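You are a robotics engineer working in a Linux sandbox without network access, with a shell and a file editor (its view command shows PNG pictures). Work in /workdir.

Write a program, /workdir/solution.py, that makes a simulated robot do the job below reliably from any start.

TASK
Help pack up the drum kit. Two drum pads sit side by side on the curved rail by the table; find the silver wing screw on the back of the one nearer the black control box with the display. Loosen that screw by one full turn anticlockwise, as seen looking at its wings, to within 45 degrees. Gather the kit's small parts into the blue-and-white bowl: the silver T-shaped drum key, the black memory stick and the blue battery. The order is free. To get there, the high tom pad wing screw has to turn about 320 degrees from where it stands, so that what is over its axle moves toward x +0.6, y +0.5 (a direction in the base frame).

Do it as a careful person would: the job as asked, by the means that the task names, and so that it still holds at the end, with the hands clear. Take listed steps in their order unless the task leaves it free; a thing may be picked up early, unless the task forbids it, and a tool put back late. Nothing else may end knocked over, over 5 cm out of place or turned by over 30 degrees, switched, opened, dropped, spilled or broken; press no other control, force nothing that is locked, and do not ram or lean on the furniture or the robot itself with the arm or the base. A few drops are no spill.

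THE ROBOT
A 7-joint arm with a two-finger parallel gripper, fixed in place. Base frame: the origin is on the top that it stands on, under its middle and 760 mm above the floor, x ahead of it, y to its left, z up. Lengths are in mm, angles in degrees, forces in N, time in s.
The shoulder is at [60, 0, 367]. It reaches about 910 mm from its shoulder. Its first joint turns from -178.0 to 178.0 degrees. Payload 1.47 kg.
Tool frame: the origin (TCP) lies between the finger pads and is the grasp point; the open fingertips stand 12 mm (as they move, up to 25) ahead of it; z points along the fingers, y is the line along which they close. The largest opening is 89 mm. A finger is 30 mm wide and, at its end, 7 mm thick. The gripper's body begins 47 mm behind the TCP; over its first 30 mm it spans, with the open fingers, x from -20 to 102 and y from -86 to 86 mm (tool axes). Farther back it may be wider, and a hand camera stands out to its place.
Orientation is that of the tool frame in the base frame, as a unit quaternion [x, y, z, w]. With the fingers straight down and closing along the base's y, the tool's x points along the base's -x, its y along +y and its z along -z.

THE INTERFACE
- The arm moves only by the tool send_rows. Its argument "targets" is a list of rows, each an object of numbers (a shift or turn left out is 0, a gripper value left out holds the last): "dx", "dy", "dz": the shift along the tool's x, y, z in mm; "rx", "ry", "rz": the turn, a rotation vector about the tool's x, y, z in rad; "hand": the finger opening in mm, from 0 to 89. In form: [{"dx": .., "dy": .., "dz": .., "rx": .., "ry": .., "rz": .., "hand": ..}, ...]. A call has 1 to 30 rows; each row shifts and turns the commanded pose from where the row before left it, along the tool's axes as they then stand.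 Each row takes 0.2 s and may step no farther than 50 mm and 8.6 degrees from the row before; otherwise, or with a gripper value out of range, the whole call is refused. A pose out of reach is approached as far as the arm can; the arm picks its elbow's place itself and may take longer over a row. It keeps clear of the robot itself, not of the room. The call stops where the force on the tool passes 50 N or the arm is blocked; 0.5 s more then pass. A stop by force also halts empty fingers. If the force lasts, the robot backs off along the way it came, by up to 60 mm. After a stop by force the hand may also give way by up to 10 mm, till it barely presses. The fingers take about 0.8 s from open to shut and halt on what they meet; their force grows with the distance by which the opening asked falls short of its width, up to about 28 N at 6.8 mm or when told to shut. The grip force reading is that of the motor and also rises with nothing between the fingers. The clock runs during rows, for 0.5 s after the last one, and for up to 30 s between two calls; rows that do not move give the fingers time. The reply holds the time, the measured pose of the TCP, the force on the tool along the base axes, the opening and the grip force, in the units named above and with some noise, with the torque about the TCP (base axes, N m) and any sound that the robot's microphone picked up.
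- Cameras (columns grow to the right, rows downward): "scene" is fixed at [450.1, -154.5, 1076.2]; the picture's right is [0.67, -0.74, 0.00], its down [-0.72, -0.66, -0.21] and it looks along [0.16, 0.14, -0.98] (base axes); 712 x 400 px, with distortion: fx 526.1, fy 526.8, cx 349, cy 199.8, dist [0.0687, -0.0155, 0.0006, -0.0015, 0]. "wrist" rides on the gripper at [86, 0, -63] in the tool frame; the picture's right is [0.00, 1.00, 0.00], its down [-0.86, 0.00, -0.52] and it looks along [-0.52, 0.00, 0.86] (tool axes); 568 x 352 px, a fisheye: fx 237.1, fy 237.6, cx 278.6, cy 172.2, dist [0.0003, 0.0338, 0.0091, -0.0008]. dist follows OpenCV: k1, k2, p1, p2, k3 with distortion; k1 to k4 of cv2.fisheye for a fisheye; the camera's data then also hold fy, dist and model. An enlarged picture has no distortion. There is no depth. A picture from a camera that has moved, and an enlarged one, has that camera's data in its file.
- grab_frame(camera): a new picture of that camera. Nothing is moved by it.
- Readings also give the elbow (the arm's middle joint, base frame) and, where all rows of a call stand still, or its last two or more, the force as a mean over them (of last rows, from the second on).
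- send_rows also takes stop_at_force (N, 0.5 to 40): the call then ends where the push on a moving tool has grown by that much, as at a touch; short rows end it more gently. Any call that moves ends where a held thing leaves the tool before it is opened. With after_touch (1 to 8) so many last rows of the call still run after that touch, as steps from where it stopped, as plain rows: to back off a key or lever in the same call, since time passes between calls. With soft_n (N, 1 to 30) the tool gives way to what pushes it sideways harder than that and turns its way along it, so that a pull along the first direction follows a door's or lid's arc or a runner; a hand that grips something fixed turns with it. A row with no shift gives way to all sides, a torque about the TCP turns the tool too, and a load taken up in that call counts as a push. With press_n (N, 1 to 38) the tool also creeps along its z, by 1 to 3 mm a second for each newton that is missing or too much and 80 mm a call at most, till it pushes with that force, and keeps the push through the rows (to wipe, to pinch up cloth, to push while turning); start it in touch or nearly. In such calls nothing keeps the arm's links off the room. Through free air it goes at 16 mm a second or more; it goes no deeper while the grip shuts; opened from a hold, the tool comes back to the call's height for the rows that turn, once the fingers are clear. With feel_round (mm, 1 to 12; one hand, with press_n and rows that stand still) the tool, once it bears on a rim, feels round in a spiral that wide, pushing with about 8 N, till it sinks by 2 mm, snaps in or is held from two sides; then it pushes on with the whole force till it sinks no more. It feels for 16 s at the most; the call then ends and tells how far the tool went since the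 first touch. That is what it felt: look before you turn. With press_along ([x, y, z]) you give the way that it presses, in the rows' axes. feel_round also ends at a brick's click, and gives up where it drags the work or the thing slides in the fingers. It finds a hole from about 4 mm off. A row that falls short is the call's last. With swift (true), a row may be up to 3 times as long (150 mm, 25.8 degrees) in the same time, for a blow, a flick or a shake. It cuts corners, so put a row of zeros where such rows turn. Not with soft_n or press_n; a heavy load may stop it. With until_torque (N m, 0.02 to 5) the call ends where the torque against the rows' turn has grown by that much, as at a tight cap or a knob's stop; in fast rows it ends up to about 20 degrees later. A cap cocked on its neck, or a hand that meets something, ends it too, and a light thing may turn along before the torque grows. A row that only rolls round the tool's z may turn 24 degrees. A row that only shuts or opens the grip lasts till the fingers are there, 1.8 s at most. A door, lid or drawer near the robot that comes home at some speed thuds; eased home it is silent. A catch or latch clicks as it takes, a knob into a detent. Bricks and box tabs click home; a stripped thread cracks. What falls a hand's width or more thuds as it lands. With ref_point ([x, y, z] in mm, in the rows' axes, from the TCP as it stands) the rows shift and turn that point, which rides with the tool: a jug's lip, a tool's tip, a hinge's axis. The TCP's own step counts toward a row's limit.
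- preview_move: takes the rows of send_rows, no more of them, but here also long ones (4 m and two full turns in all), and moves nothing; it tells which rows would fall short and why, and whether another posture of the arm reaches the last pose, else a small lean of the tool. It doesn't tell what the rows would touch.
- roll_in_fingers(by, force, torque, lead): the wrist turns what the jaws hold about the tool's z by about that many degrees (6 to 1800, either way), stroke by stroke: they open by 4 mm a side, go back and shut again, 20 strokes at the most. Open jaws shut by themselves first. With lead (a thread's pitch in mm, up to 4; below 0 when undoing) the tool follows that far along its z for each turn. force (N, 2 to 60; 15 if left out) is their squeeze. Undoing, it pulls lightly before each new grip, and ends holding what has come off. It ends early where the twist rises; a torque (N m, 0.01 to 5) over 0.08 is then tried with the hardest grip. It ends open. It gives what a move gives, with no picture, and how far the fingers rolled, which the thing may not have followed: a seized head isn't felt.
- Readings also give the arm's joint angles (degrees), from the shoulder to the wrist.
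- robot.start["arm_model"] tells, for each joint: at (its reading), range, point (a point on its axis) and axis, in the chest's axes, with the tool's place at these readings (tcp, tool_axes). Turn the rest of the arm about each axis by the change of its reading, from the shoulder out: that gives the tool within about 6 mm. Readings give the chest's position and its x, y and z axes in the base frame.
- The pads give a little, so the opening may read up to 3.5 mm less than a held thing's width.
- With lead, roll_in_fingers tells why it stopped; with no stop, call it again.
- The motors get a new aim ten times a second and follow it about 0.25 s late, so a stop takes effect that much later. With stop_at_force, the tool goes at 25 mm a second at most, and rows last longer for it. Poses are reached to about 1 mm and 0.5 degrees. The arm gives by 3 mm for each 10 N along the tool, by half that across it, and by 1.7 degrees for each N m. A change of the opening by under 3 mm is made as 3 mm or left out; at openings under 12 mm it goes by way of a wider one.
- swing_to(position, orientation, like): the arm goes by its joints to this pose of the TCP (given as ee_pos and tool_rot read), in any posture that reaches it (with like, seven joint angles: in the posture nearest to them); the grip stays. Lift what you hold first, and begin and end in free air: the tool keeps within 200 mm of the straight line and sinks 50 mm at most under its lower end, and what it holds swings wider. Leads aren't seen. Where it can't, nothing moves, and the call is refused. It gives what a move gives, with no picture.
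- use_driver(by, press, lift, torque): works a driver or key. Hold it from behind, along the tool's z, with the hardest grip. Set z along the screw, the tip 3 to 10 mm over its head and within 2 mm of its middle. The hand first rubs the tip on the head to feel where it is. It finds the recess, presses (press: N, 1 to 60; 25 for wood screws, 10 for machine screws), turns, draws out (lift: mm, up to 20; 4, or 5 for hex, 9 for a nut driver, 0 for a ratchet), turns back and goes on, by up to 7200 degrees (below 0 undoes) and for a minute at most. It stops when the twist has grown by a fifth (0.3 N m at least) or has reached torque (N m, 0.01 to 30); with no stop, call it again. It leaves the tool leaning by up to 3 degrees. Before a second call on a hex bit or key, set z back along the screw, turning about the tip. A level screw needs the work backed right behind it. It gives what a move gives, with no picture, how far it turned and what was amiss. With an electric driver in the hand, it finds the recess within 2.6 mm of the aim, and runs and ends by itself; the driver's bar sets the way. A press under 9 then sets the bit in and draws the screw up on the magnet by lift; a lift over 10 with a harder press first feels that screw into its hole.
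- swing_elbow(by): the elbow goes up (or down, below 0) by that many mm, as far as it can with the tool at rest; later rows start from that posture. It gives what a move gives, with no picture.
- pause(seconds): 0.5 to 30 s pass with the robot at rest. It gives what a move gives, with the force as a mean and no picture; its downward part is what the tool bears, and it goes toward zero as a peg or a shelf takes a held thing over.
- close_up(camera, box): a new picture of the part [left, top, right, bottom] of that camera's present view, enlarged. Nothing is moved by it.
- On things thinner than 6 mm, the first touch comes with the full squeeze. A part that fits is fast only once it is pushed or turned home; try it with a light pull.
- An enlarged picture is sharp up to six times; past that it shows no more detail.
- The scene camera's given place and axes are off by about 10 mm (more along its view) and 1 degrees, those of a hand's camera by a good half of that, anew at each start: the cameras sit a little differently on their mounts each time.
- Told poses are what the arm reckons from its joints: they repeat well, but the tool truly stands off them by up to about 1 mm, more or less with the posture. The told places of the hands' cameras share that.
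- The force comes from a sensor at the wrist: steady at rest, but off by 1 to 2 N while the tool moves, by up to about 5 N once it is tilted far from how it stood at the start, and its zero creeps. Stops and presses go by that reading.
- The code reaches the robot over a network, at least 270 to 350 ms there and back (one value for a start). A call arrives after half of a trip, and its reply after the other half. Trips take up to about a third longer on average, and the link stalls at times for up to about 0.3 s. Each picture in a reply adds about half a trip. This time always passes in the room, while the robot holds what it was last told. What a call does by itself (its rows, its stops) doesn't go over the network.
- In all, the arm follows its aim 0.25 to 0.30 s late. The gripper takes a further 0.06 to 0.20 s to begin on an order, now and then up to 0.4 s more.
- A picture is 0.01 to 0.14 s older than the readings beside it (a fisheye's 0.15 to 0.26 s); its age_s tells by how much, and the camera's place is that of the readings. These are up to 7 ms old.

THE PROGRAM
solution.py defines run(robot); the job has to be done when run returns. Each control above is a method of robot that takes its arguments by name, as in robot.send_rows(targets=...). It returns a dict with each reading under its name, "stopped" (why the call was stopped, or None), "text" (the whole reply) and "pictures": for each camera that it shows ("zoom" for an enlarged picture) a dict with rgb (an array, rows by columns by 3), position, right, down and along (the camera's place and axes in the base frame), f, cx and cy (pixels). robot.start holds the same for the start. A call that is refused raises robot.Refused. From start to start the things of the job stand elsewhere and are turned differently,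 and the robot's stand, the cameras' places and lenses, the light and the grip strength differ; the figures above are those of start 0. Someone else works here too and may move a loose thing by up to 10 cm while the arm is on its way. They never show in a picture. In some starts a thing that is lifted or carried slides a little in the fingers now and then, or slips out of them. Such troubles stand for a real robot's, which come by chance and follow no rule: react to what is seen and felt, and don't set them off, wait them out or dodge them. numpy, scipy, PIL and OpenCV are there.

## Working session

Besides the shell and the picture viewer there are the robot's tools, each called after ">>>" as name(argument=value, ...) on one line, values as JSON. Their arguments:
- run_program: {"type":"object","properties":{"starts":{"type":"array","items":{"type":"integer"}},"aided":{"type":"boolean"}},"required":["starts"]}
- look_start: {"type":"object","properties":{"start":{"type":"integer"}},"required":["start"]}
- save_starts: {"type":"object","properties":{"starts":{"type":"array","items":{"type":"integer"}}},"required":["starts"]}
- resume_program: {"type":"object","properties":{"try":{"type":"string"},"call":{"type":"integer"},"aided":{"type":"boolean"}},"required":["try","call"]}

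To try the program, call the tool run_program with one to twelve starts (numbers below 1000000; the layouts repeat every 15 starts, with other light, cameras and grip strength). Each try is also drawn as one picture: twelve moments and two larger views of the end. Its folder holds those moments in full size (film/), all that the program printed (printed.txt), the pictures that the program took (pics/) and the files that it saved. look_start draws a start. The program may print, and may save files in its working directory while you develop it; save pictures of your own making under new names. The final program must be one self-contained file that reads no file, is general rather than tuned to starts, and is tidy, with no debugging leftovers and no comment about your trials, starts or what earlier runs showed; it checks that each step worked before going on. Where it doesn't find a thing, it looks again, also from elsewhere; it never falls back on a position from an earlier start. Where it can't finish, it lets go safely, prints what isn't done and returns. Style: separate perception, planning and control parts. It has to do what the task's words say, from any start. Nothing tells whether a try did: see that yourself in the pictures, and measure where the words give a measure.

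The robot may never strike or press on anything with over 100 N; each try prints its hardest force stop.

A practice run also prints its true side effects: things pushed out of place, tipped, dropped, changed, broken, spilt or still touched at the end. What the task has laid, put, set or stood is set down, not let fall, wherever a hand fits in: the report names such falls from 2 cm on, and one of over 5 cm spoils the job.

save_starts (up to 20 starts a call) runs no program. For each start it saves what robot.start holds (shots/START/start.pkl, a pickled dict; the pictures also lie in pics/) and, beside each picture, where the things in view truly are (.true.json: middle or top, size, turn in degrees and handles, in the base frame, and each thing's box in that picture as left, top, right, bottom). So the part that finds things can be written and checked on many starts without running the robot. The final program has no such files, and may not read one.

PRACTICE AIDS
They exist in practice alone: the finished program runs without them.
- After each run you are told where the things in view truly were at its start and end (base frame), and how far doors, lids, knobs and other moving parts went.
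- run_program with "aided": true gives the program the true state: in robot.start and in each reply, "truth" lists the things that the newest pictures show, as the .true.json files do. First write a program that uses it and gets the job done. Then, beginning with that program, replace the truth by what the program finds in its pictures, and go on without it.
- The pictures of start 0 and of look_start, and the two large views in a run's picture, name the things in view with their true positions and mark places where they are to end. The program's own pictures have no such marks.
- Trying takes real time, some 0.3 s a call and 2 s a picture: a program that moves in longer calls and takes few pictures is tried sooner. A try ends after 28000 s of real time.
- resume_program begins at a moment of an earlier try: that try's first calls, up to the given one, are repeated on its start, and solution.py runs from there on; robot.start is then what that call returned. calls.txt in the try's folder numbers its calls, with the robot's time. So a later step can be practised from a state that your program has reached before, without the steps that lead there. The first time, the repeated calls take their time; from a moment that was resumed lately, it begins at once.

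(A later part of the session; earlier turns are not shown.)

```bash
cd /workdir && cat src/3_ctrl.py; cat dev/build.sh dev/debug.py
```

```text
# =====================================================================================
# Control
# =====================================================================================

class Trouble(Exception):
    """A step did not work out; the message says which."""


class Arm:
    """Moves the robot and takes its pictures."""

    def __init__(self, robot):
        self.robot, self.reply = robot, robot.start
        self.kinematics = Kinematics(robot.start)
        self.lens = robot.start["pictures"]["wrist"]
        self.mount, self.red_gain = np.zeros(6), 1.0

    @property
    def pose(self):
        return Pose(np.array(self.reply["ee_pos"], float), Rotation.from_quat(self.reply["tool_rot"]).as_matrix())

    @property
    def opening(self):
        return float(self.reply["finger_gap"])

    @property
    def force(self):
        return np.array(self.reply["force"], float)

    def send(self, rows, **options):
        """Sends rows in as many calls as they need; tells whether all of them ran."""
        rows = [{name: float(value) for name, value in row.items()} for row in rows]
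        for first in range(0, len(rows), 30):
            self.reply = self.robot.send_rows(targets=rows[first:first + 30], **options)
            if self.reply["stopped"]:
                return False
        return True

    def rest(self):
        self.reply = self.robot.pause(seconds=0.5)

    def grip(self, opening):
        self.send([{"hand": opening}])
        self.rest()

    def move(self, goal, step=35.0, **options):
        """Goes straight to a pose, easing in and out; tells whether it got there without a stop."""
        start = self.pose
        shift = goal.place - start.place
        twist = Rotation.from_matrix(start.axes.T @ goal.axes).as_rotvec()
        length = max(np.linalg.norm(shift) / step, np.degrees(np.linalg.norm(twist)) / 8, 1e-3)
        shares = np.array([0.5] + [1.0] * int(np.ceil(max(length - 1, 0))) + [0.5])
        shares /= shares.sum()
        rows = []
        for done, share in zip(np.cumsum(shares) - shares, shares):
            axes = start.axes @ Rotation.from_rotvec(twist * done).as_matrix()
            rows.append(dict(zip(("dx", "dy", "dz", "rx", "ry", "rz"), [*(shift * share @ axes), *(twist * share)])))
        return self.send(rows, **options)

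    def go(self, goal, step=35.0):
        """A straight move through free air, which has to arrive."""
        start = self.pose
        self.move(goal, step)
        self.check_arrival(start, goal)

    def check_arrival(self, start, goal):
        """After a move that was stopped or fell short, goes back the way it came."""
        reason = self.reply["stopped"]
        if reason or np.linalg.norm(self.pose.place - goal.place) > 8:
            self.move(start, 20)
            raise Trouble(f"the arm did not get where it was sent ({reason or 'out of reach'})")

    def feel(self, goal, force):
        """Creeps straight toward a pose; tells whether something was touched on the way."""
        return not self.move(goal, 2.0, stop_at_force=force)

    def roll(self, degrees, **options):
        count = max(1, int(np.ceil(abs(degrees) / 8)))
        return self.send([{"rz": np.radians(degrees / count)}] * count, **options)

    def swing(self, goal):
        """Goes by the joints to a pose in free air, in the plain posture."""
        start, joints = self.pose, self.kinematics.solve(goal)
        if joints is None:
            raise Trouble("a pose is out of reach")
        try:
            self.reply = self.robot.swing_to(position=goal.place.tolist(), like=joints.tolist(),
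                                             orientation=Rotation.from_matrix(goal.axes).as_quat().tolist())
        except self.robot.Refused:
            self.move(goal)
        self.check_arrival(start, goal)

    def rise(self, height):
        """Goes straight up till the TCP is at least that high, and inward where the arm is stretched."""
        pose = self.pose
        if pose.place[2] < height - 1:
            goal = pose.lifted(height - pose.place[2])
            if self.kinematics.solve(goal) is None:
                goal.place -= 0.3 * (height - pose.place[2]) * heading(self.kinematics.outward(pose.place))
            self.move(goal)

    def let_go(self):
        """Sets down whatever is held, by touch, and rises clear of the table."""
        if self.reply["grasp_force"] > 10 and self.opening > 2:
            self.feel(self.pose.lifted(fingertip_drop(self.pose.axes, self.opening) - self.pose.place[2]), 2.5)
            self.grip(min(self.opening + 8, WIDE_OPEN))
        self.rise(TRAVEL_HEIGHT)

    def wide_view(self):
        self.rest()
        return View(self.robot.grab_frame(camera="wrist")["pictures"]["wrist"], self.mount, self.opening, self.red_gain)

    def view_of(self, target, half):
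        """An enlarged picture that reaches about half to each side of a target."""
        self.rest()
        pose = self.pose
        local = (target - pose.carries(CAMERA_PLACE)) @ pose.axes @ CAMERA_AXES
        depth = max(local[2], 30.0)
        corners = np.clip((local[:2] + box(-half, half, -half, half)) / depth, -1.3, 1.3)
        lens = np.array([[self.lens["f"], 0, self.lens["cx"]], [0, self.lens["fy"], self.lens["cy"]], [0, 0, 1]])
        pixels = cv2.fisheye.distortPoints(corners[None], lens, np.array(self.lens["dist"], float))[0]
        size = np.array(np.shape(self.lens["rgb"])[1::-1])
        low = np.clip(pixels.min(0), 0, size - 21)
        high = np.clip(pixels.max(0), low + 20, size - 1)
        reply = self.robot.close_up(camera="wrist", box=[int(round(edge)) for edge in (*low, *high)])
        return View(reply["pictures"]["zoom"], self.mount, self.opening, self.red_gain)


WORK_AREA = np.array([610.0, 120.0, 0.0])
TRAVEL_HEIGHT = 150.0


def go_home(arm):
    arm.rise(TRAVEL_HEIGHT)
    arm.swing(Pose(np.array([470.0, 0.0, 430.0]), hand_axes(0, 10)))


def survey_table(arm, layout, middle, turn):
    """Overlapping views of the table, as (target, view)."""
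    arm.rise(TRAVEL_HEIGHT)
    views = []
    for target, pose in table_lookouts(layout, middle, turn):
        if arm.kinematics.solve(pose) is not None:
            arm.swing(pose)
            views.append((target, arm.view_of(target, 0.6 * np.linalg.norm(pose.carries(CAMERA_PLACE) - target))))
    return views


def calibrate(arm):
    """Works out the hand camera's errors from overlapping views of the table."""
    go_home(arm)
    for turn in (0, 15, -10):
        views = [view for _, view in survey_table(arm, CALIBRATION_VIEWS, WORK_AREA, turn)]
        mount = calibrate_mount(views, WORK_AREA)
        if mount is not None:
            arm.mount, arm.red_gain = mount, calibrate_colour(views, WORK_AREA)
            log("mount", arm.mount, arm.red_gain)
            return
    print("The hand camera could not be calibrated; going on with its told place.")


class ScrewTask:
    """Finds the wing screw and loosens it stroke by stroke, measuring the wings after each."""

    GOOD_FIT = 0.24

    def __init__(self, arm):
        self.arm, self.pads, self.loosened = arm, [], 0.0

    def run(self):
        for _ in range(2):
            pad = self.find_pad()
            try:
                screw = self.locate(pad)
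                if screw is not None:
                    return self.loosen(screw)
            finally:
                self.leave(pad)
        raise Trouble("the wing screw was not found")

    def find_pad(self):
        go_home(self.arm)
        views, pads, display = [], [], None
        for pose in kit_lookouts(self.arm.kinematics):
            if self.arm.kinematics.solve(pose) is None:
                continue
            self.arm.swing(pose)
            view = self.arm.wide_view()
            for earlier in views:
                display = find_display(earlier, view) if display is None else display
                for pad in find_pads(earlier, view):
                    if all(np.linalg.norm(pad.centre - known.centre) > PAD_RADIUS for known in pads):
                        pads.append(pad)
            views.append(view)
            pair = pad_nearer(pads, display)
            if pair is not None:
                self.pads = pair
                return pair[0]
        raise Trouble("the two pads and the control box were not found")

    def locate(self, pad):
        """Spots the screw from afar, then measures it from close by; None if it is not where a pad carries it."""
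        go_home(self.arm)
        for round_the_rim in (0, 14, -10):
            guess = expected_screw(pad, round_the_rim)
            self.arm.swing(screw_pose(guess, 245, 130))
            rough = find_screw(self.arm.view_of(guess.top, 60), guess, 35)
            log("rough", rough.top, rough.wings, rough.score)
            if rough.score < self.GOOD_FIT:
                continue
            screw = self.measure(Screw(rough.top, screw_axes(pad, rough.top), rough.wings))
            if screw is not None:
                return screw
        return None

    def measure(self, guess):
        """The screw as seen from three sides of its axle, with its depth found by touch; None if either fails."""
        arm, views = self.arm, []
        for roll in (245, 170, 100):
            self.stand_off(guess, roll)
            views.append(arm.view_of(guess.top, 40))
        screw = triangulate_screw(views, guess)
        log("screw", screw.top, screw.inward, screw.wings, screw.score)
        if screw.score < self.GOOD_FIT or np.linalg.norm(screw.top - guess.top) > 25:
            return None
        roll = plan_stroke(screw.wings, 1, LOWEST_ROLL)[0]
        self.stand_off(screw, roll)
        arm.grip(0)
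        arm.go(screw_pose(screw, roll, 14), 20)
        touched = arm.feel(screw_pose(screw, roll, -8), 2.5)
        screw.top += screw.inward * np.dot(arm.pose.carries([0, 0, tip_ahead(0)]) - screw.top, screw.inward)
        log("touched", touched, screw.top, arm.force)
        arm.go(screw_pose(screw, roll, 10), 20)
        return screw if touched else None

    def stand_off(self, screw, roll):
        """Backs out along the axle and rolls there, the way round that keeps to the allowed rolls."""
        along_normal, across = screw.axes[:, :2].T @ self.arm.pose.axes[:, 0]
        now = bearing([along_normal, across]) % 360
        self.arm.go(screw_pose(screw, now, SCREW_STANDOFF), 20)
        if abs(roll - now) > 1:
            if not self.arm.roll(roll - now):
                raise Trouble("the hand was stopped while rolling")
            self.arm.go(screw_pose(screw, roll, SCREW_STANDOFF))

    def loosen(self, screw):
        lowest = lowest_roll(self.arm.kinematics, screw)
        if lowest is None:
            raise Trouble("the wing screw is out of reach")
        for _ in range(8):
            remaining = SCREW_TURN - self.loosened
            if abs(remaining) < 12:
                return
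            start, end = plan_stroke(screw.wings, remaining, lowest)
            rolled = self.stroke(screw, start, end)
            self.stand_off(screw, start - rolled)
            seen = find_screw(self.arm.view_of(screw.top, 40), screw, 10)
            if rolled == 0 or seen.score < self.GOOD_FIT:
                seen = self.measure(screw)
                if seen is None:
                    raise Trouble("the wings could not be measured after a stroke")
                screw.top = seen.top
            self.loosened += rolled + wrap(screw.wings - rolled - seen.wings, 180)
            log("stroke", start, end, rolled, "seen", seen.top - screw.top, seen.wings, seen.score, self.loosened)
            screw.wings = seen.wings
        raise Trouble("the wing screw did not follow the fingers")

    def stroke(self, screw, start, end):
        """Grips the wings, rolls and lets go; gives the degrees rolled anticlockwise with the wings in the grip."""
        arm = self.arm
        if angle_between(arm.pose.axes[:, 0], screw_pose(screw, start, 0).axes[:, 0]) > 3:
            self.stand_off(screw, start)
        arm.grip(SCREW_OPENING)
        arm.go(screw_pose(screw, start, 10), 20)
        arm.rest()
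        unloaded = arm.force
        if arm.feel(screw_pose(screw, start, -SCREW_BITE), 4):
            return 0
        arm.grip(0)
        rolled, legs = 0, int(np.ceil(abs(start - end) / 45))
        for _ in range(legs):
            if not 1.5 < arm.opening < 13:
                break
            self.ease_off(unloaded)
            before = arm.pose.axes
            finished = arm.roll((end - start) / legs, until_torque=1.5)
            arm.rest()
            rolled -= np.degrees(Rotation.from_matrix(before.T @ arm.pose.axes).as_rotvec()[2])
            if not finished:
                break
        log("   end", arm.opening, (arm.force - unloaded) @ arm.pose.axes, arm.reply["wrist_torque"])
        arm.grip(SCREW_OPENING)
        return rolled

    def ease_off(self, unloaded):
        """Gives way sideways to the push of the screw, which brings the hand onto its axle."""
        push = (self.arm.force - unloaded) @ self.arm.pose.axes
        log("   leg", self.arm.opening, push, self.arm.reply["wrist_torque"], self.arm.reply["joint angles"])
        if np.linalg.norm(push[:2]) > 4:
            dx, dy = np.clip(0.15 * push[:2], -2, 2)
            self.arm.send([{"dx": dx, "dy": dy}])

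    def leave(self, pad):
        """Lets go and backs away along the fingers, out of the kit."""
        self.arm.grip(max(self.arm.opening, SCREW_OPENING))
        pose = self.arm.pose
        distance = np.linalg.norm(pose.place - pad.centre) - SCREW_OUT
        self.arm.move(Pose(pose.carries([0, 0, -max(170 - distance, 0)]), pose.axes))
        self.arm.grip(WIDE_OPEN)


class GatherTask:
    """Brings the small parts into the bowl one by one, looking again wherever something has moved or slipped."""

    HINT, SURE, SURE_IN_BOWL, BOWL_SURE = 0.3, 0.45, 0.2, 0.35
    # Shifts and turns of the survey, for when something does not show in the middle of the work area.
    ELSEWHERE = (((130, 20, 0), 0), ((-110, 40, 0), 10), ((0, 220, 0), 30), ((0, 0, 0), -20))

    def __init__(self, arm, pads):
        self.arm, self.pads = arm, pads
        self.table, self.bowl, self.hints = np.empty((0, 3)), None, {}
        self.vain_holds = {kind.name: [] for kind in KINDS}
        self.missing = {kind.name: "it was not found" for kind in KINDS}

    def run(self):
        """Ends with a survey that shows no part left on the table."""
        go_home(self.arm)
        elsewhere, shift, turn = list(self.ELSEWHERE), (0, 0, 0), 0
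        for _ in range(10):
            self.survey(WORK_AREA + shift, turn)
            if self.bowl is not None and any([self.attempt(kind) for kind in KINDS]):
                shift, turn = (0, 0, 0), 0
            elif self.missing and elsewhere:
                shift, turn = elsewhere.pop(0)
            else:
                break
        if self.bowl is None:
            raise Trouble("the bowl was not found")

    def survey(self, middle, turn):
        """Looks over the table for its extent, the bowl, and hints of the parts."""
        self.arm.rise(TRAVEL_HEIGHT)
        self.arm.grip(WIDE_OPEN)
        views = survey_table(self.arm, SURVEY_VIEWS, middle, turn)
        self.table = np.vstack([self.table] + [table_points(view, target) for target, view in views])
        place, score = max((find_bowl(view, target, 240, 1.25) for target, view in views), key=lambda bowl: bowl[1])
        log("bowl", place, score)
        if score > self.BOWL_SURE:
            self.bowl = place
        for kind in KINDS:
            hints = self.hints[kind.name] = []
            found = [part for target, view in views for part in find_parts(view, kind, target, 260, 1.25)]
            for part in sorted(found, key=lambda part: -part.score):
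                if (part.score > (self.HINT if kind.name in self.missing else self.SURE) and self.on_table(part.centre)
                        and all(np.linalg.norm(part.centre - hint.centre) > 30 for hint in hints)):
                    hints.append(part)
            log("hints", kind.name, [(p.centre[:2].round(), round(float(p.score), 2)) for p in hints])

    def on_table(self, place):
        """Whether a place lies on the table's top, clear of the kit and outside the bowl."""
        if len(self.table) < 3 or not clear_of_kit(place, self.pads):
            return False
        outline = cv2.convexHull(self.table[:, :2].astype(np.float32))
        return (cv2.pointPolygonTest(outline, (float(place[0]), float(place[1])), True) > 0
                and (self.bowl is None or np.linalg.norm((place - self.bowl)[:2]) > BOWL_RADIUS - 4))

    def look_closely(self, place, turn=0.0):
        """A close view of a place, or None if it can't be had; notes the bowl's place where it shows well."""
        pose = close_look(self.arm.kinematics, place, turn)
        if pose is None or not clear_of_kit(place, self.pads):
            return None
        self.arm.rise(TRAVEL_HEIGHT - 50)
        if self.arm.opening < WIDE_OPEN - 4:
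            self.arm.grip(WIDE_OPEN)
        self.arm.swing(pose)
        view = self.arm.view_of(np.array([place[0], place[1], 0.0]), 150)
        bowl, score = find_bowl(view, self.bowl, 120, 1.0)
        if score > self.SURE:
            self.bowl = bowl
        return view

    def spot(self, kind, place):
        """The part as seen from close above, at or near a place, with that view; (None, None) if it isn't there."""
        for turn in (0, 0, 35):
            view = self.look_closely(place, turn)
            if view is None:
                break
            found = [part for part in find_parts(view, kind, place, 125, 0.7) if self.on_table(part.centre)]
            log("spot", kind.name, [(p.centre[:2].round(1), round(p.angle), round(float(p.score), 2)) for p in found])
            if not found or found[0].score < self.HINT:
                break
            if found[0].score > self.SURE and np.linalg.norm((found[0].centre - place)[:2]) < 35:
                return (with_cap_ahead(view, found[0]) if kind is STICK else found[0]), view
            place = found[0].centre
        return None, None

    def lies_in_bowl(self, kind):
        view = self.look_closely(self.bowl)
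        found = [] if view is None else [part for level in (7, 17)
                                         for part in find_parts(view, kind, self.bowl, 20, 0.6, level)]
        log("in bowl", kind.name, [(p.centre[:2].round(1), round(p.angle), round(float(p.score), 2)) for p in found])
        return any(part.score > self.SURE_IN_BOWL and np.linalg.norm((part.centre - self.bowl)[:2]) < 32
                   for part in found)

    def attempt(self, kind):
        """Deals with one part; tells whether it was met with on the table, so that the table needs another look."""
        try:
            return self.fetch(kind)
        except (Trouble, self.arm.robot.Refused) as trouble:
            log("TROUBLE", kind.name, trouble)
            self.missing[kind.name] = str(trouble)
            self.arm.let_go()
            return True

    def fetch(self, kind):
        """Follows the survey's hints of a part, and the part itself when it has been moved or has slipped."""
        places, met = [hint.centre for hint in self.hints[kind.name][:3]], False
        for _ in range(8):
            if not places:
                break
            part, view = self.spot(kind, places.pop(0))
            if part is None:
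                continue
            met, self.missing[kind.name] = True, "it could not be brought there"
            last_place = self.carry_over(part, view)
            if last_place is None:
                self.hints[kind.name] = []
                break
            places.insert(0, last_place)
        if kind.name in self.missing and self.lies_in_bowl(kind):
            del self.missing[kind.name]
        return met

    def carry_over(self, part, view):
        """Takes a part to the bowl. Gives None once it is laid there, else the place at which to look for it."""
        kind = part.kind
        others = [hints[0] for name, hints in self.hints.items() if hints and name != kind.name]
        tried = [hold for hold, place in self.vain_holds[kind.name] if np.linalg.norm(place - part.centre) < 15]
        grasp = plan_grasp(self.arm.kinematics, part, clutter_map(view, part.centre), others, self.bowl, self.pads, tried)
        if grasp is None:
            raise Trouble("it is out of reach")
        log("grasp", grasp.hold, grasp.opening, grasp.pose.place, grasp.pose.axes[:, 2], grasp.pose.axes[:, 0])
        if not (self.still_there(part, grasp) and self.pick(grasp, 6.5 if len(tried) < 2 else 16)):
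            self.vain_holds[kind.name].append((grasp.hold, part.centre))
            return part.centre
        if self.lay_in_bowl(part, grasp):
            return None
        log("LOST", self.arm.pose.place, self.arm.opening, self.arm.reply["stopped"])
        return self.arm.pose.carries([0, 0, tip_ahead(0)])

    def still_there(self, part, grasp):
        """Hovers over the grasp and checks that the part lies as it did."""
        self.arm.go(grasp.pose.lifted(CARRY_HEIGHT + 15))
        found = find_parts(self.arm.view_of(part.centre, 60), part.kind, part.centre, 15, 0.6)
        log("hover", [((p.centre - part.centre)[:2].round(1), round(p.angle - part.angle), round(float(p.score), 2)) for p in found])
        offsets = [(np.abs((again.centre - part.centre) @ turned(UP, part.angle)), wrap(again.angle - part.angle, 180))
                   for again in found if again.score > self.HINT]
        return any(along < 7 and across < 4 and abs(turn) < 10 for (along, across, _), turn in offsets)

    def pick(self, grasp, highest):
        """Feels for the table beside the part and grips unless it was met too high; tells whether the part is held."""
        arm = self.arm
        arm.grip(grasp.opening)
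        arm.go(grasp.pose.lifted(26), 15)
        arm.feel(grasp.pose.lifted(-4), 3)
        level = arm.pose.place[2] - grasp.pose.place[2]
        log("level", level, arm.reply["stopped"] is not None, arm.force, arm.reply["joint angles"])
        if level > highest:
            return False
        growth = tip_ahead(grasp.hold.width) - tip_ahead(grasp.opening)
        arm.move(grasp.pose.lifted(level + growth + 1.0))
        arm.grip(0)
        log("gripped", arm.opening, arm.reply["grasp_force"], arm.force)
        if self.holds(grasp):
            return True
        arm.grip(grasp.opening)
        return False

    def holds(self, grasp):
        return max(grasp.hold.width - 7, 2.0) < self.arm.opening < grasp.hold.width + 5

    def lay_in_bowl(self, part, grasp):
        """Carries the gripped part low over the rim and sets it down by touch; False if it slips out before."""
        arm = self.arm
        at_table = fingertip_drop(arm.pose.axes, grasp.hold.width)
        raised = arm.pose.lifted(at_table + CARRY_HEIGHT - arm.pose.place[2])
        if not self.carry(raised, grasp):
            return False
        for _ in range(5):
            over = plan_release(arm.kinematics, part, raised, self.bowl)
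            if over is None:
                raise Trouble("the bowl is out of reach")
            if not self.carry(over, grasp):
                return False
            if not self.bowl_stays():
                continue
            arm.feel(over.lifted(2 - CARRY_HEIGHT), 2.5)
            log("set down at", arm.pose.place[2] - at_table, arm.force, arm.opening)
            if not self.holds(grasp):
                return False
            if arm.pose.place[2] - at_table < BOWL_HEIGHT - 5:
                arm.move(arm.pose.lifted(1.0))
                arm.grip(grasp.hold.width + 8)
                arm.go(over.lifted(15), 12)
                return True
            arm.go(over)
        raise Trouble("the way into the bowl was not found")

    def bowl_stays(self):
        """Looks past the fingers; tells whether the bowl is where it was last seen, and notes where it is now."""
        bowl, score = find_bowl(self.arm.view_of(self.bowl, 130), self.bowl, 115, 1.0)
        log("over bowl", bowl - self.bowl, score, self.arm.opening)
        if score < self.BOWL_SURE:
            raise Trouble("the bowl is no longer in sight")
        shift, self.bowl = np.linalg.norm(bowl - self.bowl), bowl
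        return shift < 6

    def carry(self, goal, grasp):
        for _ in range(3):
            if self.arm.move(goal, 25) or not self.holds(grasp):
                break
        return self.holds(grasp)


def guarded(arm, step, what):
    """Runs a step; where it can't be finished, lets go and says so."""
    try:
        step()
    except (Trouble, arm.robot.Refused) as trouble:
        print(f"Not done: {what}: {trouble}.")
        arm.let_go()


def run(robot):
    arm = Arm(robot)
    guarded(arm, lambda: calibrate(arm), "calibrating the hand camera")
    screw = ScrewTask(arm)
    guarded(arm, screw.run, "loosening the wing screw by a full turn")
    gather = GatherTask(arm, screw.pads)
    guarded(arm, gather.run, "gathering the small parts")
    guarded(arm, lambda: go_home(arm), "taking the hand clear")
    for name, reason in gather.missing.items():
        print(f"Not done: the {name} is not seen in the bowl: {reason}.")
#!/bin/bash
cd /workdir; cat src/*.py dev/debug.py $1 > solution.py; python3 -m py_compile solution.py


import pickle as _pk, time as _time
_LOG=[]; _D=[]; _A=[None]
np.set_printoptions(suppress=True,precision=2,linewidth=200)
def log(*a):
    t=_A[0].reply['time_s'] if _A[0] else 0
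    _LOG.append(f'{t:6.1f} '+' '.join(f'{x:.2f}' if isinstance(x,(float,np.floating)) else str(x) for x in a).replace('array','').replace('np.float64',''))
_vi=View.__init__
def _init(self,picture,mount,opening=WIDE_OPEN,gain=1.0):
    _vi(self,picture,mount,opening,gain)
    import sys
    f=sys._getframe(2); tag=f.f_code.co_name
    if tag=='look_closely': tag=f.f_back.f_code.co_name
    d={k:v for k,v in picture.items() if k!='rgb'}
    _D.append(dict(d,png=cv2.imencode('.png',self.rgb)[1],mount=np.array(mount),gap=opening,tag=tag,t=_A[0].reply['time_s'],truth=_T[0]))
View.__init__=_init
_ai=Arm.__init__
def _ainit(self,robot): _ai(self,robot); _A[0]=self
Arm.__init__=_ainit
_run=run; _T=[None]
class _Spy:
    def __init__(s,r): s._r=r; s.start=r.start; s.Refused=r.Refused; s.fmax=0
    def __getattr__(s,n):
        f=getattr(s._r,n)
        def g(**k):
            try: rep=f(**k)
            except s.Refused as e: log('REFUSED',n,e); raise
            if 'truth' in rep: _T[0]=rep['truth']
            if 'force' in rep: s.fmax=max(s.fmax,np.linalg.norm(rep['force']))
            if rep.get('stopped') and 'as was asked' not in rep['stopped']: log('STOPPED',n,rep['stopped'][:70])
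            for l in rep['text'].split('\n'):
                if l.startswith('sound') or 'heard' in l: log('SOUND',l)
            return rep
        return g
def run(robot):
    spy=_Spy(robot); t=_time.process_time()
    try: _run(spy)
    finally:
        log('fmax',spy.fmax,'cpu',_time.process_time()-t)
        open('log.txt','w').write('\n'.join(_LOG)+'\n'); _pk.dump(_D,open('views.pkl','wb'))
```

>>> run_program(starts=[1019,1020,1021,1022,1023,1024,1025,1033])

```text
start 1019: the program ran to its end; ended at 410 s after 221 calls; force stops 0; side effects: none; picture: runs/009_start1019/film.png
truly, at the start (base frame, mm): high tom pad wing screw middle [772.0, -231.0, 159.0], turned to -40.0 degrees (shut -1080.0, open 375.0); drum key middle [628.0, 68.0, 8.0], turned 97.0 degrees; small patterned bowl middle [614.0, 257.0, 18.0], turned 12.0 degrees; memory stick middle [760.0, 233.0, 5.0], turned 0.0 degrees; aa battery middle [693.0, 106.0, 10.0], turned 126.0 degrees
truly, at the end (base frame, mm): high tom pad wing screw middle [772.0, -231.0, 159.0], turned to -377.0 degrees (shut -1080.0, open 375.0); drum key middle [610.0, 256.0, 9.0], turned 116.0 degrees; small patterned bowl middle [613.0, 259.0, 18.0], turned 12.0 degrees; memory stick middle [610.0, 274.0, 17.0], turned -65.0 degrees; aa battery middle [617.0, 247.0, 19.0], turned -152.0 degrees; pouch flap middle [419.0, 82.0, 17.0], turned to 21.9 degrees (shut 0.0, open 150.0); pouch leather middle [486.0, 57.0, 6.0], turned to -0.1 degrees (shut -70.0, open 70.0); pouch leather middle [528.0, 29.0, 6.0], turned to -0.0 degrees (shut -70.0, open 70.0); leather tool pouch middle [423.0, 74.0, 8.0], turned 0.0 degrees; d string tuning peg middle [840.0, -176.0, 295.0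], turned to -0.0 degrees (shut 0.0, open 360.0); pouch leather middle [569.0, 6.0, 6.0], turned to 0.0 degrees (shut -70.0, open 70.0); bamboo placemat middle [583.0, 40.0, 1.0], turned 0.0 degrees; pouch leather middle [608.0, -20.0, 6.0], turned to -0.0 degrees (shut -70.0, open 70.0)
truly, parts that move: high tom pad wing screw turns from -1080 (shut) to 375 (open) degrees: -40 at the start, -377 to -39.9 on the way, -377 at the end; pouch flap turns from 0 (shut) to 150 (open) degrees: 22 at the start, 21.9 to 22 on the way, 21.9 at the end; pouch leather turns from -70 (shut) to 70 (open) degrees: -0.1 at the start, -0.1 to -0.1 on the way, -0.1 at the end; pouch leather turns from -70 (shut) to 70 (open) degrees: -0 at the start, -0 to -0 on the way, -0 at the end; d string tuning peg turns from 0 (shut) to 360 (open) degrees: -0 at the start, -0 to -0 on the way, -0 at the end; pouch leather turns from -70 (shut) to 70 (open) degrees: 0 at the start, 0 to 0 on the way, 0 at the end; pouch leather turns from -70 (shut) to 70 (open) degrees: -0 at the start, -0 to -0 on the way, -0 at the end; high tom pad sensitivity knob turns from 0 (shut) to 270 (open) degrees: 135 at the start, 135 to 135 on the way, 135 at the end

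start 1020: the program ran to its end; ended at 401 s after 219 calls; force stops 0; side effects: none; picture: runs/009_start1020/film.png
truly, at the start (base frame, mm): high tom pad wing screw middle [772.0, -281.0, 159.0], turned to -40.0 degrees (shut -1080.0, open 375.0); drum key middle [590.0, 16.0, 8.0], turned 89.0 degrees; small patterned bowl middle [614.0, 207.0, 18.0], turned 12.0 degrees; memory stick middle [760.0, 183.0, 5.0], turned 0.0 degrees; aa battery middle [628.0, 76.0, 10.0], turned 165.0 degrees; teal mug middle [282.0, 166.0, 43.0], turned -33.0 degrees; banana bunch middle [191.0, 473.0, 115.0], turned 5.0 degrees; mandarin middle [219.0, 414.0, 33.0], turned -24.0 degrees; linen mat middle [221.0, 230.0, 1.0], its own corners [[207.0, 52.0, 1.0], [394.0, 226.0, 1.0], [246.0, 396.0, 3.0], [53.0, 215.0, 1.0]], 100% lying open; grapefruit middle [147.0, 408.0, 65.0], turned 2.0 degrees; mandarin middle [232.0, 462.0, 42.0], turned -17.0 degrees; manual cover middle [474.0, 449.0, 11.0], turned to -0.0 degrees (shut 0.0, open 178.0); instruction manual middle [474.0, 449.0, 6.0], turned -176.0 degrees; pouch flap middle [419.0, 32.0, 17.0], turned to 22.0 degrees (shut 0.0, open 150.0); lozenge box lid middle [279.0, 567.0, 67.0], turned to 138.0 degrees (shut 0.0, open 150.0)
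truly, at the end (base frame, mm): high tom pad wing screw middle [772.0, -281.0, 159.0], turned to -378.0 degrees (shut -1080.0, open 375.0); drum key middle [610.0, 206.0, 10.0], turned 109.0 degrees; small patterned bowl middle [614.0, 207.0, 18.0], turned 13.0 degrees; memory stick middle [609.0, 221.0, 18.0], turned -70.0 degrees; aa battery middle [619.0, 195.0, 19.0], turned -162.0 degrees; pouch flap middle [419.0, 32.0, 17.0], turned to 21.9 degrees (shut 0.0, open 150.0); pouch leather middle [486.0, 7.0, 6.0], turned to -0.1 degrees (shut -70.0, open 70.0); leather tool pouch middle [423.0, 24.0, 8.0], turned 0.0 degrees; pouch leather middle [528.0, -21.0, 6.0], turned to -0.0 degrees (shut -70.0, open 70.0); pouch leather middle [569.0, -44.0, 6.0], turned to 0.0 degrees (shut -70.0, open 70.0); bamboo placemat middle [583.0, -10.0, 1.0], turned 0.0 degrees
truly, parts that move: high tom pad wing screw turns from -1080 (shut) to 375 (open) degrees: -40 at the start, -378 to -40 on the way, -378 at the end; manual cover turns from 0 (shut) to 178 (open) degrees: -0 at the start, -0 to -0 on the way, -0 at the end; pouch flap turns from 0 (shut) to 150 (open) degrees: 22 at the start, 21.9 to 22 on the way, 21.9 at the end; lozenge box lid turns from 0 (shut) to 150 (open) degrees: 138 at the start, 138 to 138 on the way, 138 at the end; pouch leather turns from -70 (shut) to 70 (open) degrees: -0.1 at the start, -0.1 to -0.1 on the way, -0.1 at the end; pouch leather turns from -70 (shut) to 70 (open) degrees: -0 at the start, -0 to -0 on the way, -0 at the end; pouch leather turns from -70 (shut) to 70 (open) degrees: 0 at the start, 0 to 0 on the way, 0 at the end; pouch leather turns from -70 (shut) to 70 (open) degrees: -0 at the start, -0 to -0 on the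 way, -0 at the end

start 1021: the program ran to its end; ended at 438 s after 242 calls; force stops 0; side effects: none; picture: runs/009_start1021/film.png
truly, at the start (base frame, mm): high tom pad wing screw middle [722.0, -231.0, 159.0], turned to -40.0 degrees (shut -1080.0, open 375.0); drum key middle [497.0, 135.0, 8.0], turned -48.0 degrees; small patterned bowl middle [564.0, 257.0, 18.0], turned 12.0 degrees; memory stick middle [710.0, 233.0, 5.0], turned 0.0 degrees; aa battery middle [526.0, 65.0, 10.0], turned 178.0 degrees
truly, at the end (base frame, mm): high tom pad wing screw middle [722.0, -231.0, 159.0], turned to -378.2 degrees (shut -1080.0, open 375.0); drum key middle [567.0, 261.0, 10.0], turned -61.0 degrees; small patterned bowl middle [564.0, 259.0, 18.0], turned 14.0 degrees; memory stick middle [560.0, 274.0, 18.0], turned -63.0 degrees; aa battery middle [571.0, 249.0, 19.0], turned -152.0 degrees; d string tuning peg middle [790.0, -176.0, 295.0], turned to -0.0 degrees (shut 0.0, open 360.0); a string tuning peg middle [801.0, -196.0, 268.0], turned to -0.0 degrees (shut 0.0, open 360.0); pouch leather middle [478.0, 29.0, 6.0], turned to -0.0 degrees (shut -70.0, open 70.0); pouch leather middle [519.0, 6.0, 6.0], turned to 0.0 degrees (shut -70.0, open 70.0); pouch leather middle [436.0, 57.0, 6.0], turned to -0.1 degrees (shut -70.0, open 70.0); pouch flap middle [369.0, 82.0, 17.0], turned to 21.9 degrees (shut 0.0, open 150.0); pouch leather middle [558.0, -19.0, 6.0], turned to -0.0 degrees (shut -70.0, open 70.0); bamboo placemat middle [533.0, 40.0, 1.0], turned 0.0 degrees; leather tool pouch middle [373.0, 74.0, 8.0], turned 0.0 degrees; low e string tuning peg middle [808.0, -218.0, 241.0], turned to -0.0 degrees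 (shut 0.0, open 360.0)
truly, parts that move: high tom pad wing screw turns from -1080 (shut) to 375 (open) degrees: -40 at the start, -378.2 to -40 on the way, -378.2 at the end; d string tuning peg turns from 0 (shut) to 360 (open) degrees: -0 at the start, -0 to -0 on the way, -0 at the end; a string tuning peg turns from 0 (shut) to 360 (open) degrees: -0 at the start, -0 to -0 on the way, -0 at the end; pouch leather turns from -70 (shut) to 70 (open) degrees: -0 at the start, -0 to -0 on the way, -0 at the end; pouch leather turns from -70 (shut) to 70 (open) degrees: 0 at the start, 0 to 0 on the way, 0 at the end; pouch leather turns from -70 (shut) to 70 (open) degrees: -0.1 at the start, -0.1 to -0.1 on the way, -0.1 at the end; pouch flap turns from 0 (shut) to 150 (open) degrees: 22 at the start, 21.9 to 22 on the way, 21.9 at the end; pouch leather turns from -70 (shut) to 70 (open) degrees: -0 at the start, -0 to -0 on the way, -0 at the end

start 1022: the program ran to its end; ended at 453 s after 242 calls; force stops 0; side effects: none; picture: runs/009_start1022/film.png
truly, at the start (base frame, mm): high tom pad wing screw middle [722.0, -231.0, 159.0], turned to -40.0 degrees (shut -1080.0, open 375.0); drum key middle [697.0, 112.0, 8.0], turned 52.0 degrees; small patterned bowl middle [490.0, 248.0, 18.0], turned -101.0 degrees; memory stick middle [710.0, 233.0, 5.0], turned 0.0 degrees; aa battery middle [622.0, 50.0, 10.0], turned 155.0 degrees; d string tuning peg middle [790.0, -176.0, 295.0], turned to -0.0 degrees (shut 0.0, open 360.0); high tom pad sensitivity knob middle [741.0, -265.0, 156.0], turned to 135.0 degrees (shut 0.0, open 270.0); a string tuning peg middle [801.0, -196.0, 268.0], turned to -0.0 degrees (shut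 0.0, open 360.0); low e string tuning peg middle [808.0, -218.0, 241.0], turned to -0.0 degrees (shut 0.0, open 360.0)
truly, at the end (base frame, mm): high tom pad wing screw middle [722.0, -231.0, 159.0], turned to -377.8 degrees (shut -1080.0, open 375.0); drum key middle [487.0, 247.0, 9.0], turned 120.0 degrees; small patterned bowl middle [490.0, 248.0, 18.0], turned -100.0 degrees; memory stick middle [485.0, 261.0, 18.0], turned -61.0 degrees; aa battery middle [497.0, 236.0, 19.0], turned -153.0 degrees; d string tuning peg middle [790.0, -176.0, 295.0], turned to -0.0 degrees (shut 0.0, open 360.0); a string tuning peg middle [801.0, -196.0, 268.0], turned to -0.0 degrees (shut 0.0, open 360.0); pouch leather middle [478.0, 29.0, 6.0], turned to -0.0 degrees (shut -70.0, open 70.0); pouch leather middle [519.0, 6.0, 6.0], turned to 0.0 degrees (shut -70.0, open 70.0); pouch leather middle [436.0, 57.0, 6.0], turned to -0.1 degrees (shut -70.0, open 70.0); pouch flap middle [369.0, 82.0, 17.0], turned to 21.9 degrees (shut 0.0, open 150.0); pouch leather middle [558.0, -19.0, 6.0], turned to -0.0 degrees (shut -70.0, open 70.0); bamboo placemat middle [533.0, 40.0, 1.0], turned 0.0 degrees; leather tool pouch middle [373.0, 74.0, 8.0], turned 0.0 degrees; low e string tuning peg middle [808.0, -218.0, 241.0], turned to -0.0 degrees (shut 0.0, open 360.0)
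truly, parts that move: high tom pad wing screw turns from -1080 (shut) to 375 (open) degrees: -40 at the start, -377.8 to -40 on the way, -377.8 at the end; d string tuning peg turns from 0 (shut) to 360 (open) degrees: -0 at the start, -0 to -0 on the way, -0 at the end; high tom pad sensitivity knob turns from 0 (shut) to 270 (open) degrees: 135 at the start, 135 to 135 on the way, 135 at the end; a string tuning peg turns from 0 (shut) to 360 (open) degrees: -0 at the start, -0 to -0 on the way, -0 at the end; low e string tuning peg turns from 0 (shut) to 360 (open) degrees: -0 at the start, -0 to -0 on the way, -0 at the end; pouch leather turns from -70 (shut) to 70 (open) degrees: -0 at the start, -0 to -0 on the way, -0 at the end; pouch leather turns from -70 (shut) to 70 (open) degrees: 0 at the start, 0 to 0 on the way, 0 at the end; pouch leather turns from -70 (shut) to 70 (open) degrees: -0.1 at the start, -0.1 to -0.1 on the way, -0.1 at the end

start 1023: the program ran to its end; ended at 421 s after 221 calls; force stops 0; side effects: none; picture: runs/009_start1023/film.png
truly, at the start (base frame, mm): high tom pad wing screw middle [772.0, -281.0, 159.0], turned to -40.0 degrees (shut -1080.0, open 375.0); drum key middle [720.0, 87.0, 8.0], turned -7.0 degrees; small patterned bowl middle [575.0, 200.0, 18.0], turned -90.0 degrees; memory stick middle [760.0, 183.0, 5.0], turned 0.0 degrees; aa battery middle [520.0, 90.0, 10.0], turned 143.0 degrees; banana bunch middle [191.0, 473.0, 115.0], turned 5.0 degrees
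truly, at the end (base frame, mm): high tom pad wing screw middle [772.0, -281.0, 159.0], turned to -377.9 degrees (shut -1080.0, open 375.0); drum key middle [579.0, 202.0, 10.0], turned -68.0 degrees; small patterned bowl middle [575.0, 200.0, 18.0], turned -90.0 degrees; memory stick middle [575.0, 214.0, 18.0], turned -70.0 degrees; aa battery middle [580.0, 186.0, 19.0], turned -159.0 degrees; pouch flap middle [419.0, 32.0, 17.0], turned to 21.9 degrees (shut 0.0, open 150.0); pouch leather middle [486.0, 7.0, 6.0], turned to -0.1 degrees (shut -70.0, open 70.0); leather tool pouch middle [423.0, 24.0, 8.0], turned 0.0 degrees; pouch leather middle [528.0, -21.0, 6.0], turned to -0.0 degrees (shut -70.0, open 70.0); pouch leather middle [569.0, -44.0, 6.0], turned to 0.0 degrees (shut -70.0, open 70.0); bamboo placemat middle [583.0, -10.0, 1.0], turned 0.0 degrees
truly, parts that move: high tom pad wing screw turns from -1080 (shut) to 375 (open) degrees: -40 at the start, -377.9 to -39.9 on the way, -377.9 at the end; pouch flap turns from 0 (shut) to 150 (open) degrees: 22 at the start, 21.9 to 22 on the way, 21.9 at the end; pouch leather turns from -70 (shut) to 70 (open) degrees: -0.1 at the start, -0.1 to -0.1 on the way, -0.1 at the end; pouch leather turns from -70 (shut) to 70 (open) degrees: -0 at the start, -0 to -0 on the way, -0 at the end; pouch leather turns from -70 (shut) to 70 (open) degrees: 0 at the start, 0 to 0 on the way, 0 at the end; pouch leather turns from -70 (shut) to 70 (open) degrees: -0 at the start, -0 to -0 on the way, -0 at the end; d string tuning peg turns from 0 (shut) to 360 (open) degrees: -0 at the start, -0 to -0 on the way, -0 at the end; a string tuning peg turns from 0 (shut) to 360 (open) degrees: -0 at the start, -0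 to -0 on the way, -0 at the end

start 1024: the program ran to its end; ended at 430 s after 240 calls; force stops 0; side effects: none; picture: runs/009_start1024/film.png
truly, at the start (base frame, mm): high tom pad wing screw middle [772.0, -231.0, 159.0], turned to -40.0 degrees (shut -1080.0, open 375.0); drum key middle [769.0, 154.0, 8.0], turned 13.0 degrees; small patterned bowl middle [614.0, 257.0, 18.0], turned 12.0 degrees; memory stick middle [760.0, 233.0, 5.0], turned 0.0 degrees; aa battery middle [675.0, 74.0, 10.0], turned 35.0 degrees
truly, at the end (base frame, mm): high tom pad wing screw middle [772.0, -231.0, 159.0], turned to -377.6 degrees (shut -1080.0, open 375.0); drum key middle [609.0, 256.0, 9.0], turned 116.0 degrees; small patterned bowl middle [614.0, 258.0, 18.0], turned 13.0 degrees; memory stick middle [610.0, 273.0, 18.0], turned -65.0 degrees; aa battery middle [619.0, 244.0, 17.0], turned 23.0 degrees; pouch flap middle [419.0, 82.0, 17.0], turned to 21.9 degrees (shut 0.0, open 150.0); pouch leather middle [486.0, 57.0, 6.0], turned to -0.1 degrees (shut -70.0, open 70.0); pouch leather middle [528.0, 29.0, 6.0], turned to -0.0 degrees (shut -70.0, open 70.0); leather tool pouch middle [423.0, 74.0, 8.0], turned 0.0 degrees; d string tuning peg middle [840.0, -176.0, 295.0], turned to -0.0 degrees (shut 0.0, open 360.0); pouch leather middle [569.0, 6.0, 6.0], turned to 0.0 degrees (shut -70.0, open 70.0); bamboo placemat middle [583.0, 40.0, 1.0], turned 0.0 degrees; pouch leather middle [608.0, -20.0, 6.0], turned to -0.0 degrees (shut -70.0, open 70.0)
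truly, parts that move: high tom pad wing screw turns from -1080 (shut) to 375 (open) degrees: -40 at the start, -377.6 to -40 on the way, -377.6 at the end; pouch flap turns from 0 (shut) to 150 (open) degrees: 22 at the start, 21.9 to 22 on the way, 21.9 at the end; pouch leather turns from -70 (shut) to 70 (open) degrees: -0.1 at the start, -0.1 to -0.1 on the way, -0.1 at the end; pouch leather turns from -70 (shut) to 70 (open) degrees: -0 at the start, -0 to -0 on the way, -0 at the end; d string tuning peg turns from 0 (shut) to 360 (open) degrees: -0 at the start, -0 to -0 on the way, -0 at the end; pouch leather turns from -70 (shut) to 70 (open) degrees: 0 at the start, 0 to 0 on the way, 0 at the end; pouch leather turns from -70 (shut) to 70 (open) degrees: -0 at the start, -0 to -0 on the way, -0 at the end; high tom pad sensitivity knob turns from 0 (shut) to 270 (open) degrees: 135 at the start, 135 to 135 on the way, 135 at the end

start 1025: the program ran to its end; ended at 413 s after 219 calls; force stops 0; side effects: none; picture: runs/009_start1025/film.png
truly, at the start (base frame, mm): high tom pad wing screw middle [722.0, -231.0, 159.0], turned to -40.0 degrees (shut -1080.0, open 375.0); drum key middle [704.0, 28.0, 8.0], turned 30.0 degrees; small patterned bowl middle [564.0, 257.0, 18.0], turned 12.0 degrees; memory stick middle [710.0, 233.0, 5.0], turned 0.0 degrees; aa battery middle [457.0, 151.0, 10.0], turned 74.0 degrees; teal mug middle [232.0, 216.0, 43.0], turned -33.0 degrees; pouch flap middle [369.0, 82.0, 17.0], turned to 22.0 degrees (shut 0.0, open 150.0)
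truly, at the end (base frame, mm): high tom pad wing screw middle [722.0, -231.0, 159.0], turned to -378.1 degrees (shut -1080.0, open 375.0); drum key middle [560.0, 255.0, 10.0], turned 115.0 degrees; small patterned bowl middle [564.0, 257.0, 18.0], turned 12.0 degrees; memory stick middle [559.0, 271.0, 17.0], turned -64.0 degrees; aa battery middle [569.0, 245.0, 19.0], turned 24.0 degrees; d string tuning peg middle [790.0, -176.0, 295.0], turned to -0.0 degrees (shut 0.0, open 360.0); a string tuning peg middle [801.0, -196.0, 268.0], turned to -0.0 degrees (shut 0.0, open 360.0); pouch leather middle [478.0, 29.0, 6.0], turned to -0.0 degrees (shut -70.0, open 70.0); pouch leather middle [519.0, 6.0, 6.0], turned to 0.0 degrees (shut -70.0, open 70.0); pouch leather middle [436.0, 57.0, 6.0], turned to -0.1 degrees (shut -70.0, open 70.0); pouch flap middle [369.0, 82.0, 17.0], turned to 21.9 degrees (shut 0.0, open 150.0); pouch leather middle [558.0, -19.0, 6.0], turned to -0.0 degrees (shut -70.0, open 70.0); bamboo placemat middle [533.0, 40.0, 1.0], turned 0.0 degrees; leather tool pouch middle [373.0, 74.0, 8.0], turned 0.0 degrees; low e string tuning peg middle [808.0, -218.0, 241.0], turned to -0.0 degrees (shut 0.0, open 360.0)
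truly, parts that move: high tom pad wing screw turns from -1080 (shut) to 375 (open) degrees: -40 at the start, -378.1 to -40 on the way, -378.1 at the end; pouch flap turns from 0 (shut) to 150 (open) degrees: 22 at the start, 21.9 to 22 on the way, 21.9 at the end; d string tuning peg turns from 0 (shut) to 360 (open) degrees: -0 at the start, -0 to -0 on the way, -0 at the end; a string tuning peg turns from 0 (shut) to 360 (open) degrees: -0 at the start, -0 to -0 on the way, -0 at the end; pouch leather turns from -70 (shut) to 70 (open) degrees: -0 at the start, -0 to -0 on the way, -0 at the end; pouch leather turns from -70 (shut) to 70 (open) degrees: 0 at the start, 0 to 0 on the way, 0 at the end; pouch leather turns from -70 (shut) to 70 (open) degrees: -0.1 at the start, -0.1 to -0.1 on the way, -0.1 at the end; pouch leather turns from -70 (shut) to 70 (open) degrees: -0 at the start, -0 to -0 on the way, -0 at the end

start 1033: the program ran to its end; ended at 418 s after 221 calls; force stops 0; side effects: none; picture: runs/009_start1033/film.png
truly, at the start (base frame, mm): high tom pad wing screw middle [772.0, -231.0, 159.0], turned to -40.0 degrees (shut -1080.0, open 375.0); drum key middle [736.0, 74.0, 8.0], turned -141.0 degrees; small patterned bowl middle [614.0, 257.0, 18.0], turned 12.0 degrees; memory stick middle [760.0, 233.0, 5.0], turned 0.0 degrees; aa battery middle [568.0, 140.0, 10.0], turned -31.0 degrees; pouch flap middle [419.0, 82.0, 17.0], turned to 22.0 degrees (shut 0.0, open 150.0); leather tool pouch middle [423.0, 74.0, 8.0], turned 0.0 degrees; pouch leather middle [486.0, 57.0, 6.0], turned to -0.1 degrees (shut -70.0, open 70.0)
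truly, at the end (base frame, mm): high tom pad wing screw middle [772.0, -231.0, 159.0], turned to -378.1 degrees (shut -1080.0, open 375.0); drum key middle [616.0, 258.0, 10.0], turned -64.0 degrees; small patterned bowl middle [613.0, 257.0, 18.0], turned 12.0 degrees; memory stick middle [612.0, 270.0, 19.0], turned -66.0 degrees; aa battery middle [620.0, 244.0, 19.0], turned 26.0 degrees; pouch flap middle [419.0, 82.0, 17.0], turned to 21.9 degrees (shut 0.0, open 150.0); pouch leather middle [486.0, 57.0, 6.0], turned to -0.1 degrees (shut -70.0, open 70.0); pouch leather middle [528.0, 29.0, 6.0], turned to -0.0 degrees (shut -70.0, open 70.0); leather tool pouch middle [423.0, 74.0, 8.0], turned 0.0 degrees; d string tuning peg middle [840.0, -176.0, 295.0], turned to -0.0 degrees (shut 0.0, open 360.0); pouch leather middle [569.0, 6.0, 6.0], turned to 0.0 degrees (shut -70.0, open 70.0); bamboo placemat middle [583.0, 40.0, 1.0], turned 0.0 degrees; pouch leather middle [608.0, -19.0, 6.0], turned to -0.0 degrees (shut -70.0, open 70.0)
truly, parts that move: high tom pad wing screw turns from -1080 (shut) to 375 (open) degrees: -40 at the start, -378.1 to -40 on the way, -378.1 at the end; pouch flap turns from 0 (shut) to 150 (open) degrees: 22 at the start, 21.9 to 22 on the way, 21.9 at the end; pouch leather turns from -70 (shut) to 70 (open) degrees: -0.1 at the start, -0.1 to -0 on the way, -0.1 at the end; pouch leather turns from -70 (shut) to 70 (open) degrees: -0.1 at the start, -0.1 to -0.1 on the way, -0.1 at the end; pouch leather turns from -70 (shut) to 70 (open) degrees: -0 at the start, -0 to -0 on the way, -0 at the end; d string tuning peg turns from 0 (shut) to 360 (open) degrees: -0 at the start, -0 to -0 on the way, -0 at the end; pouch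 leather turns from -70 (shut) to 70 (open) degrees: 0 at the start, 0 to 0 on the way, 0 at the end; pouch leather turns from -70 (shut) to 70 (open) degrees: -0 at the start, -0 to -0 on the way, -0 at the end
```

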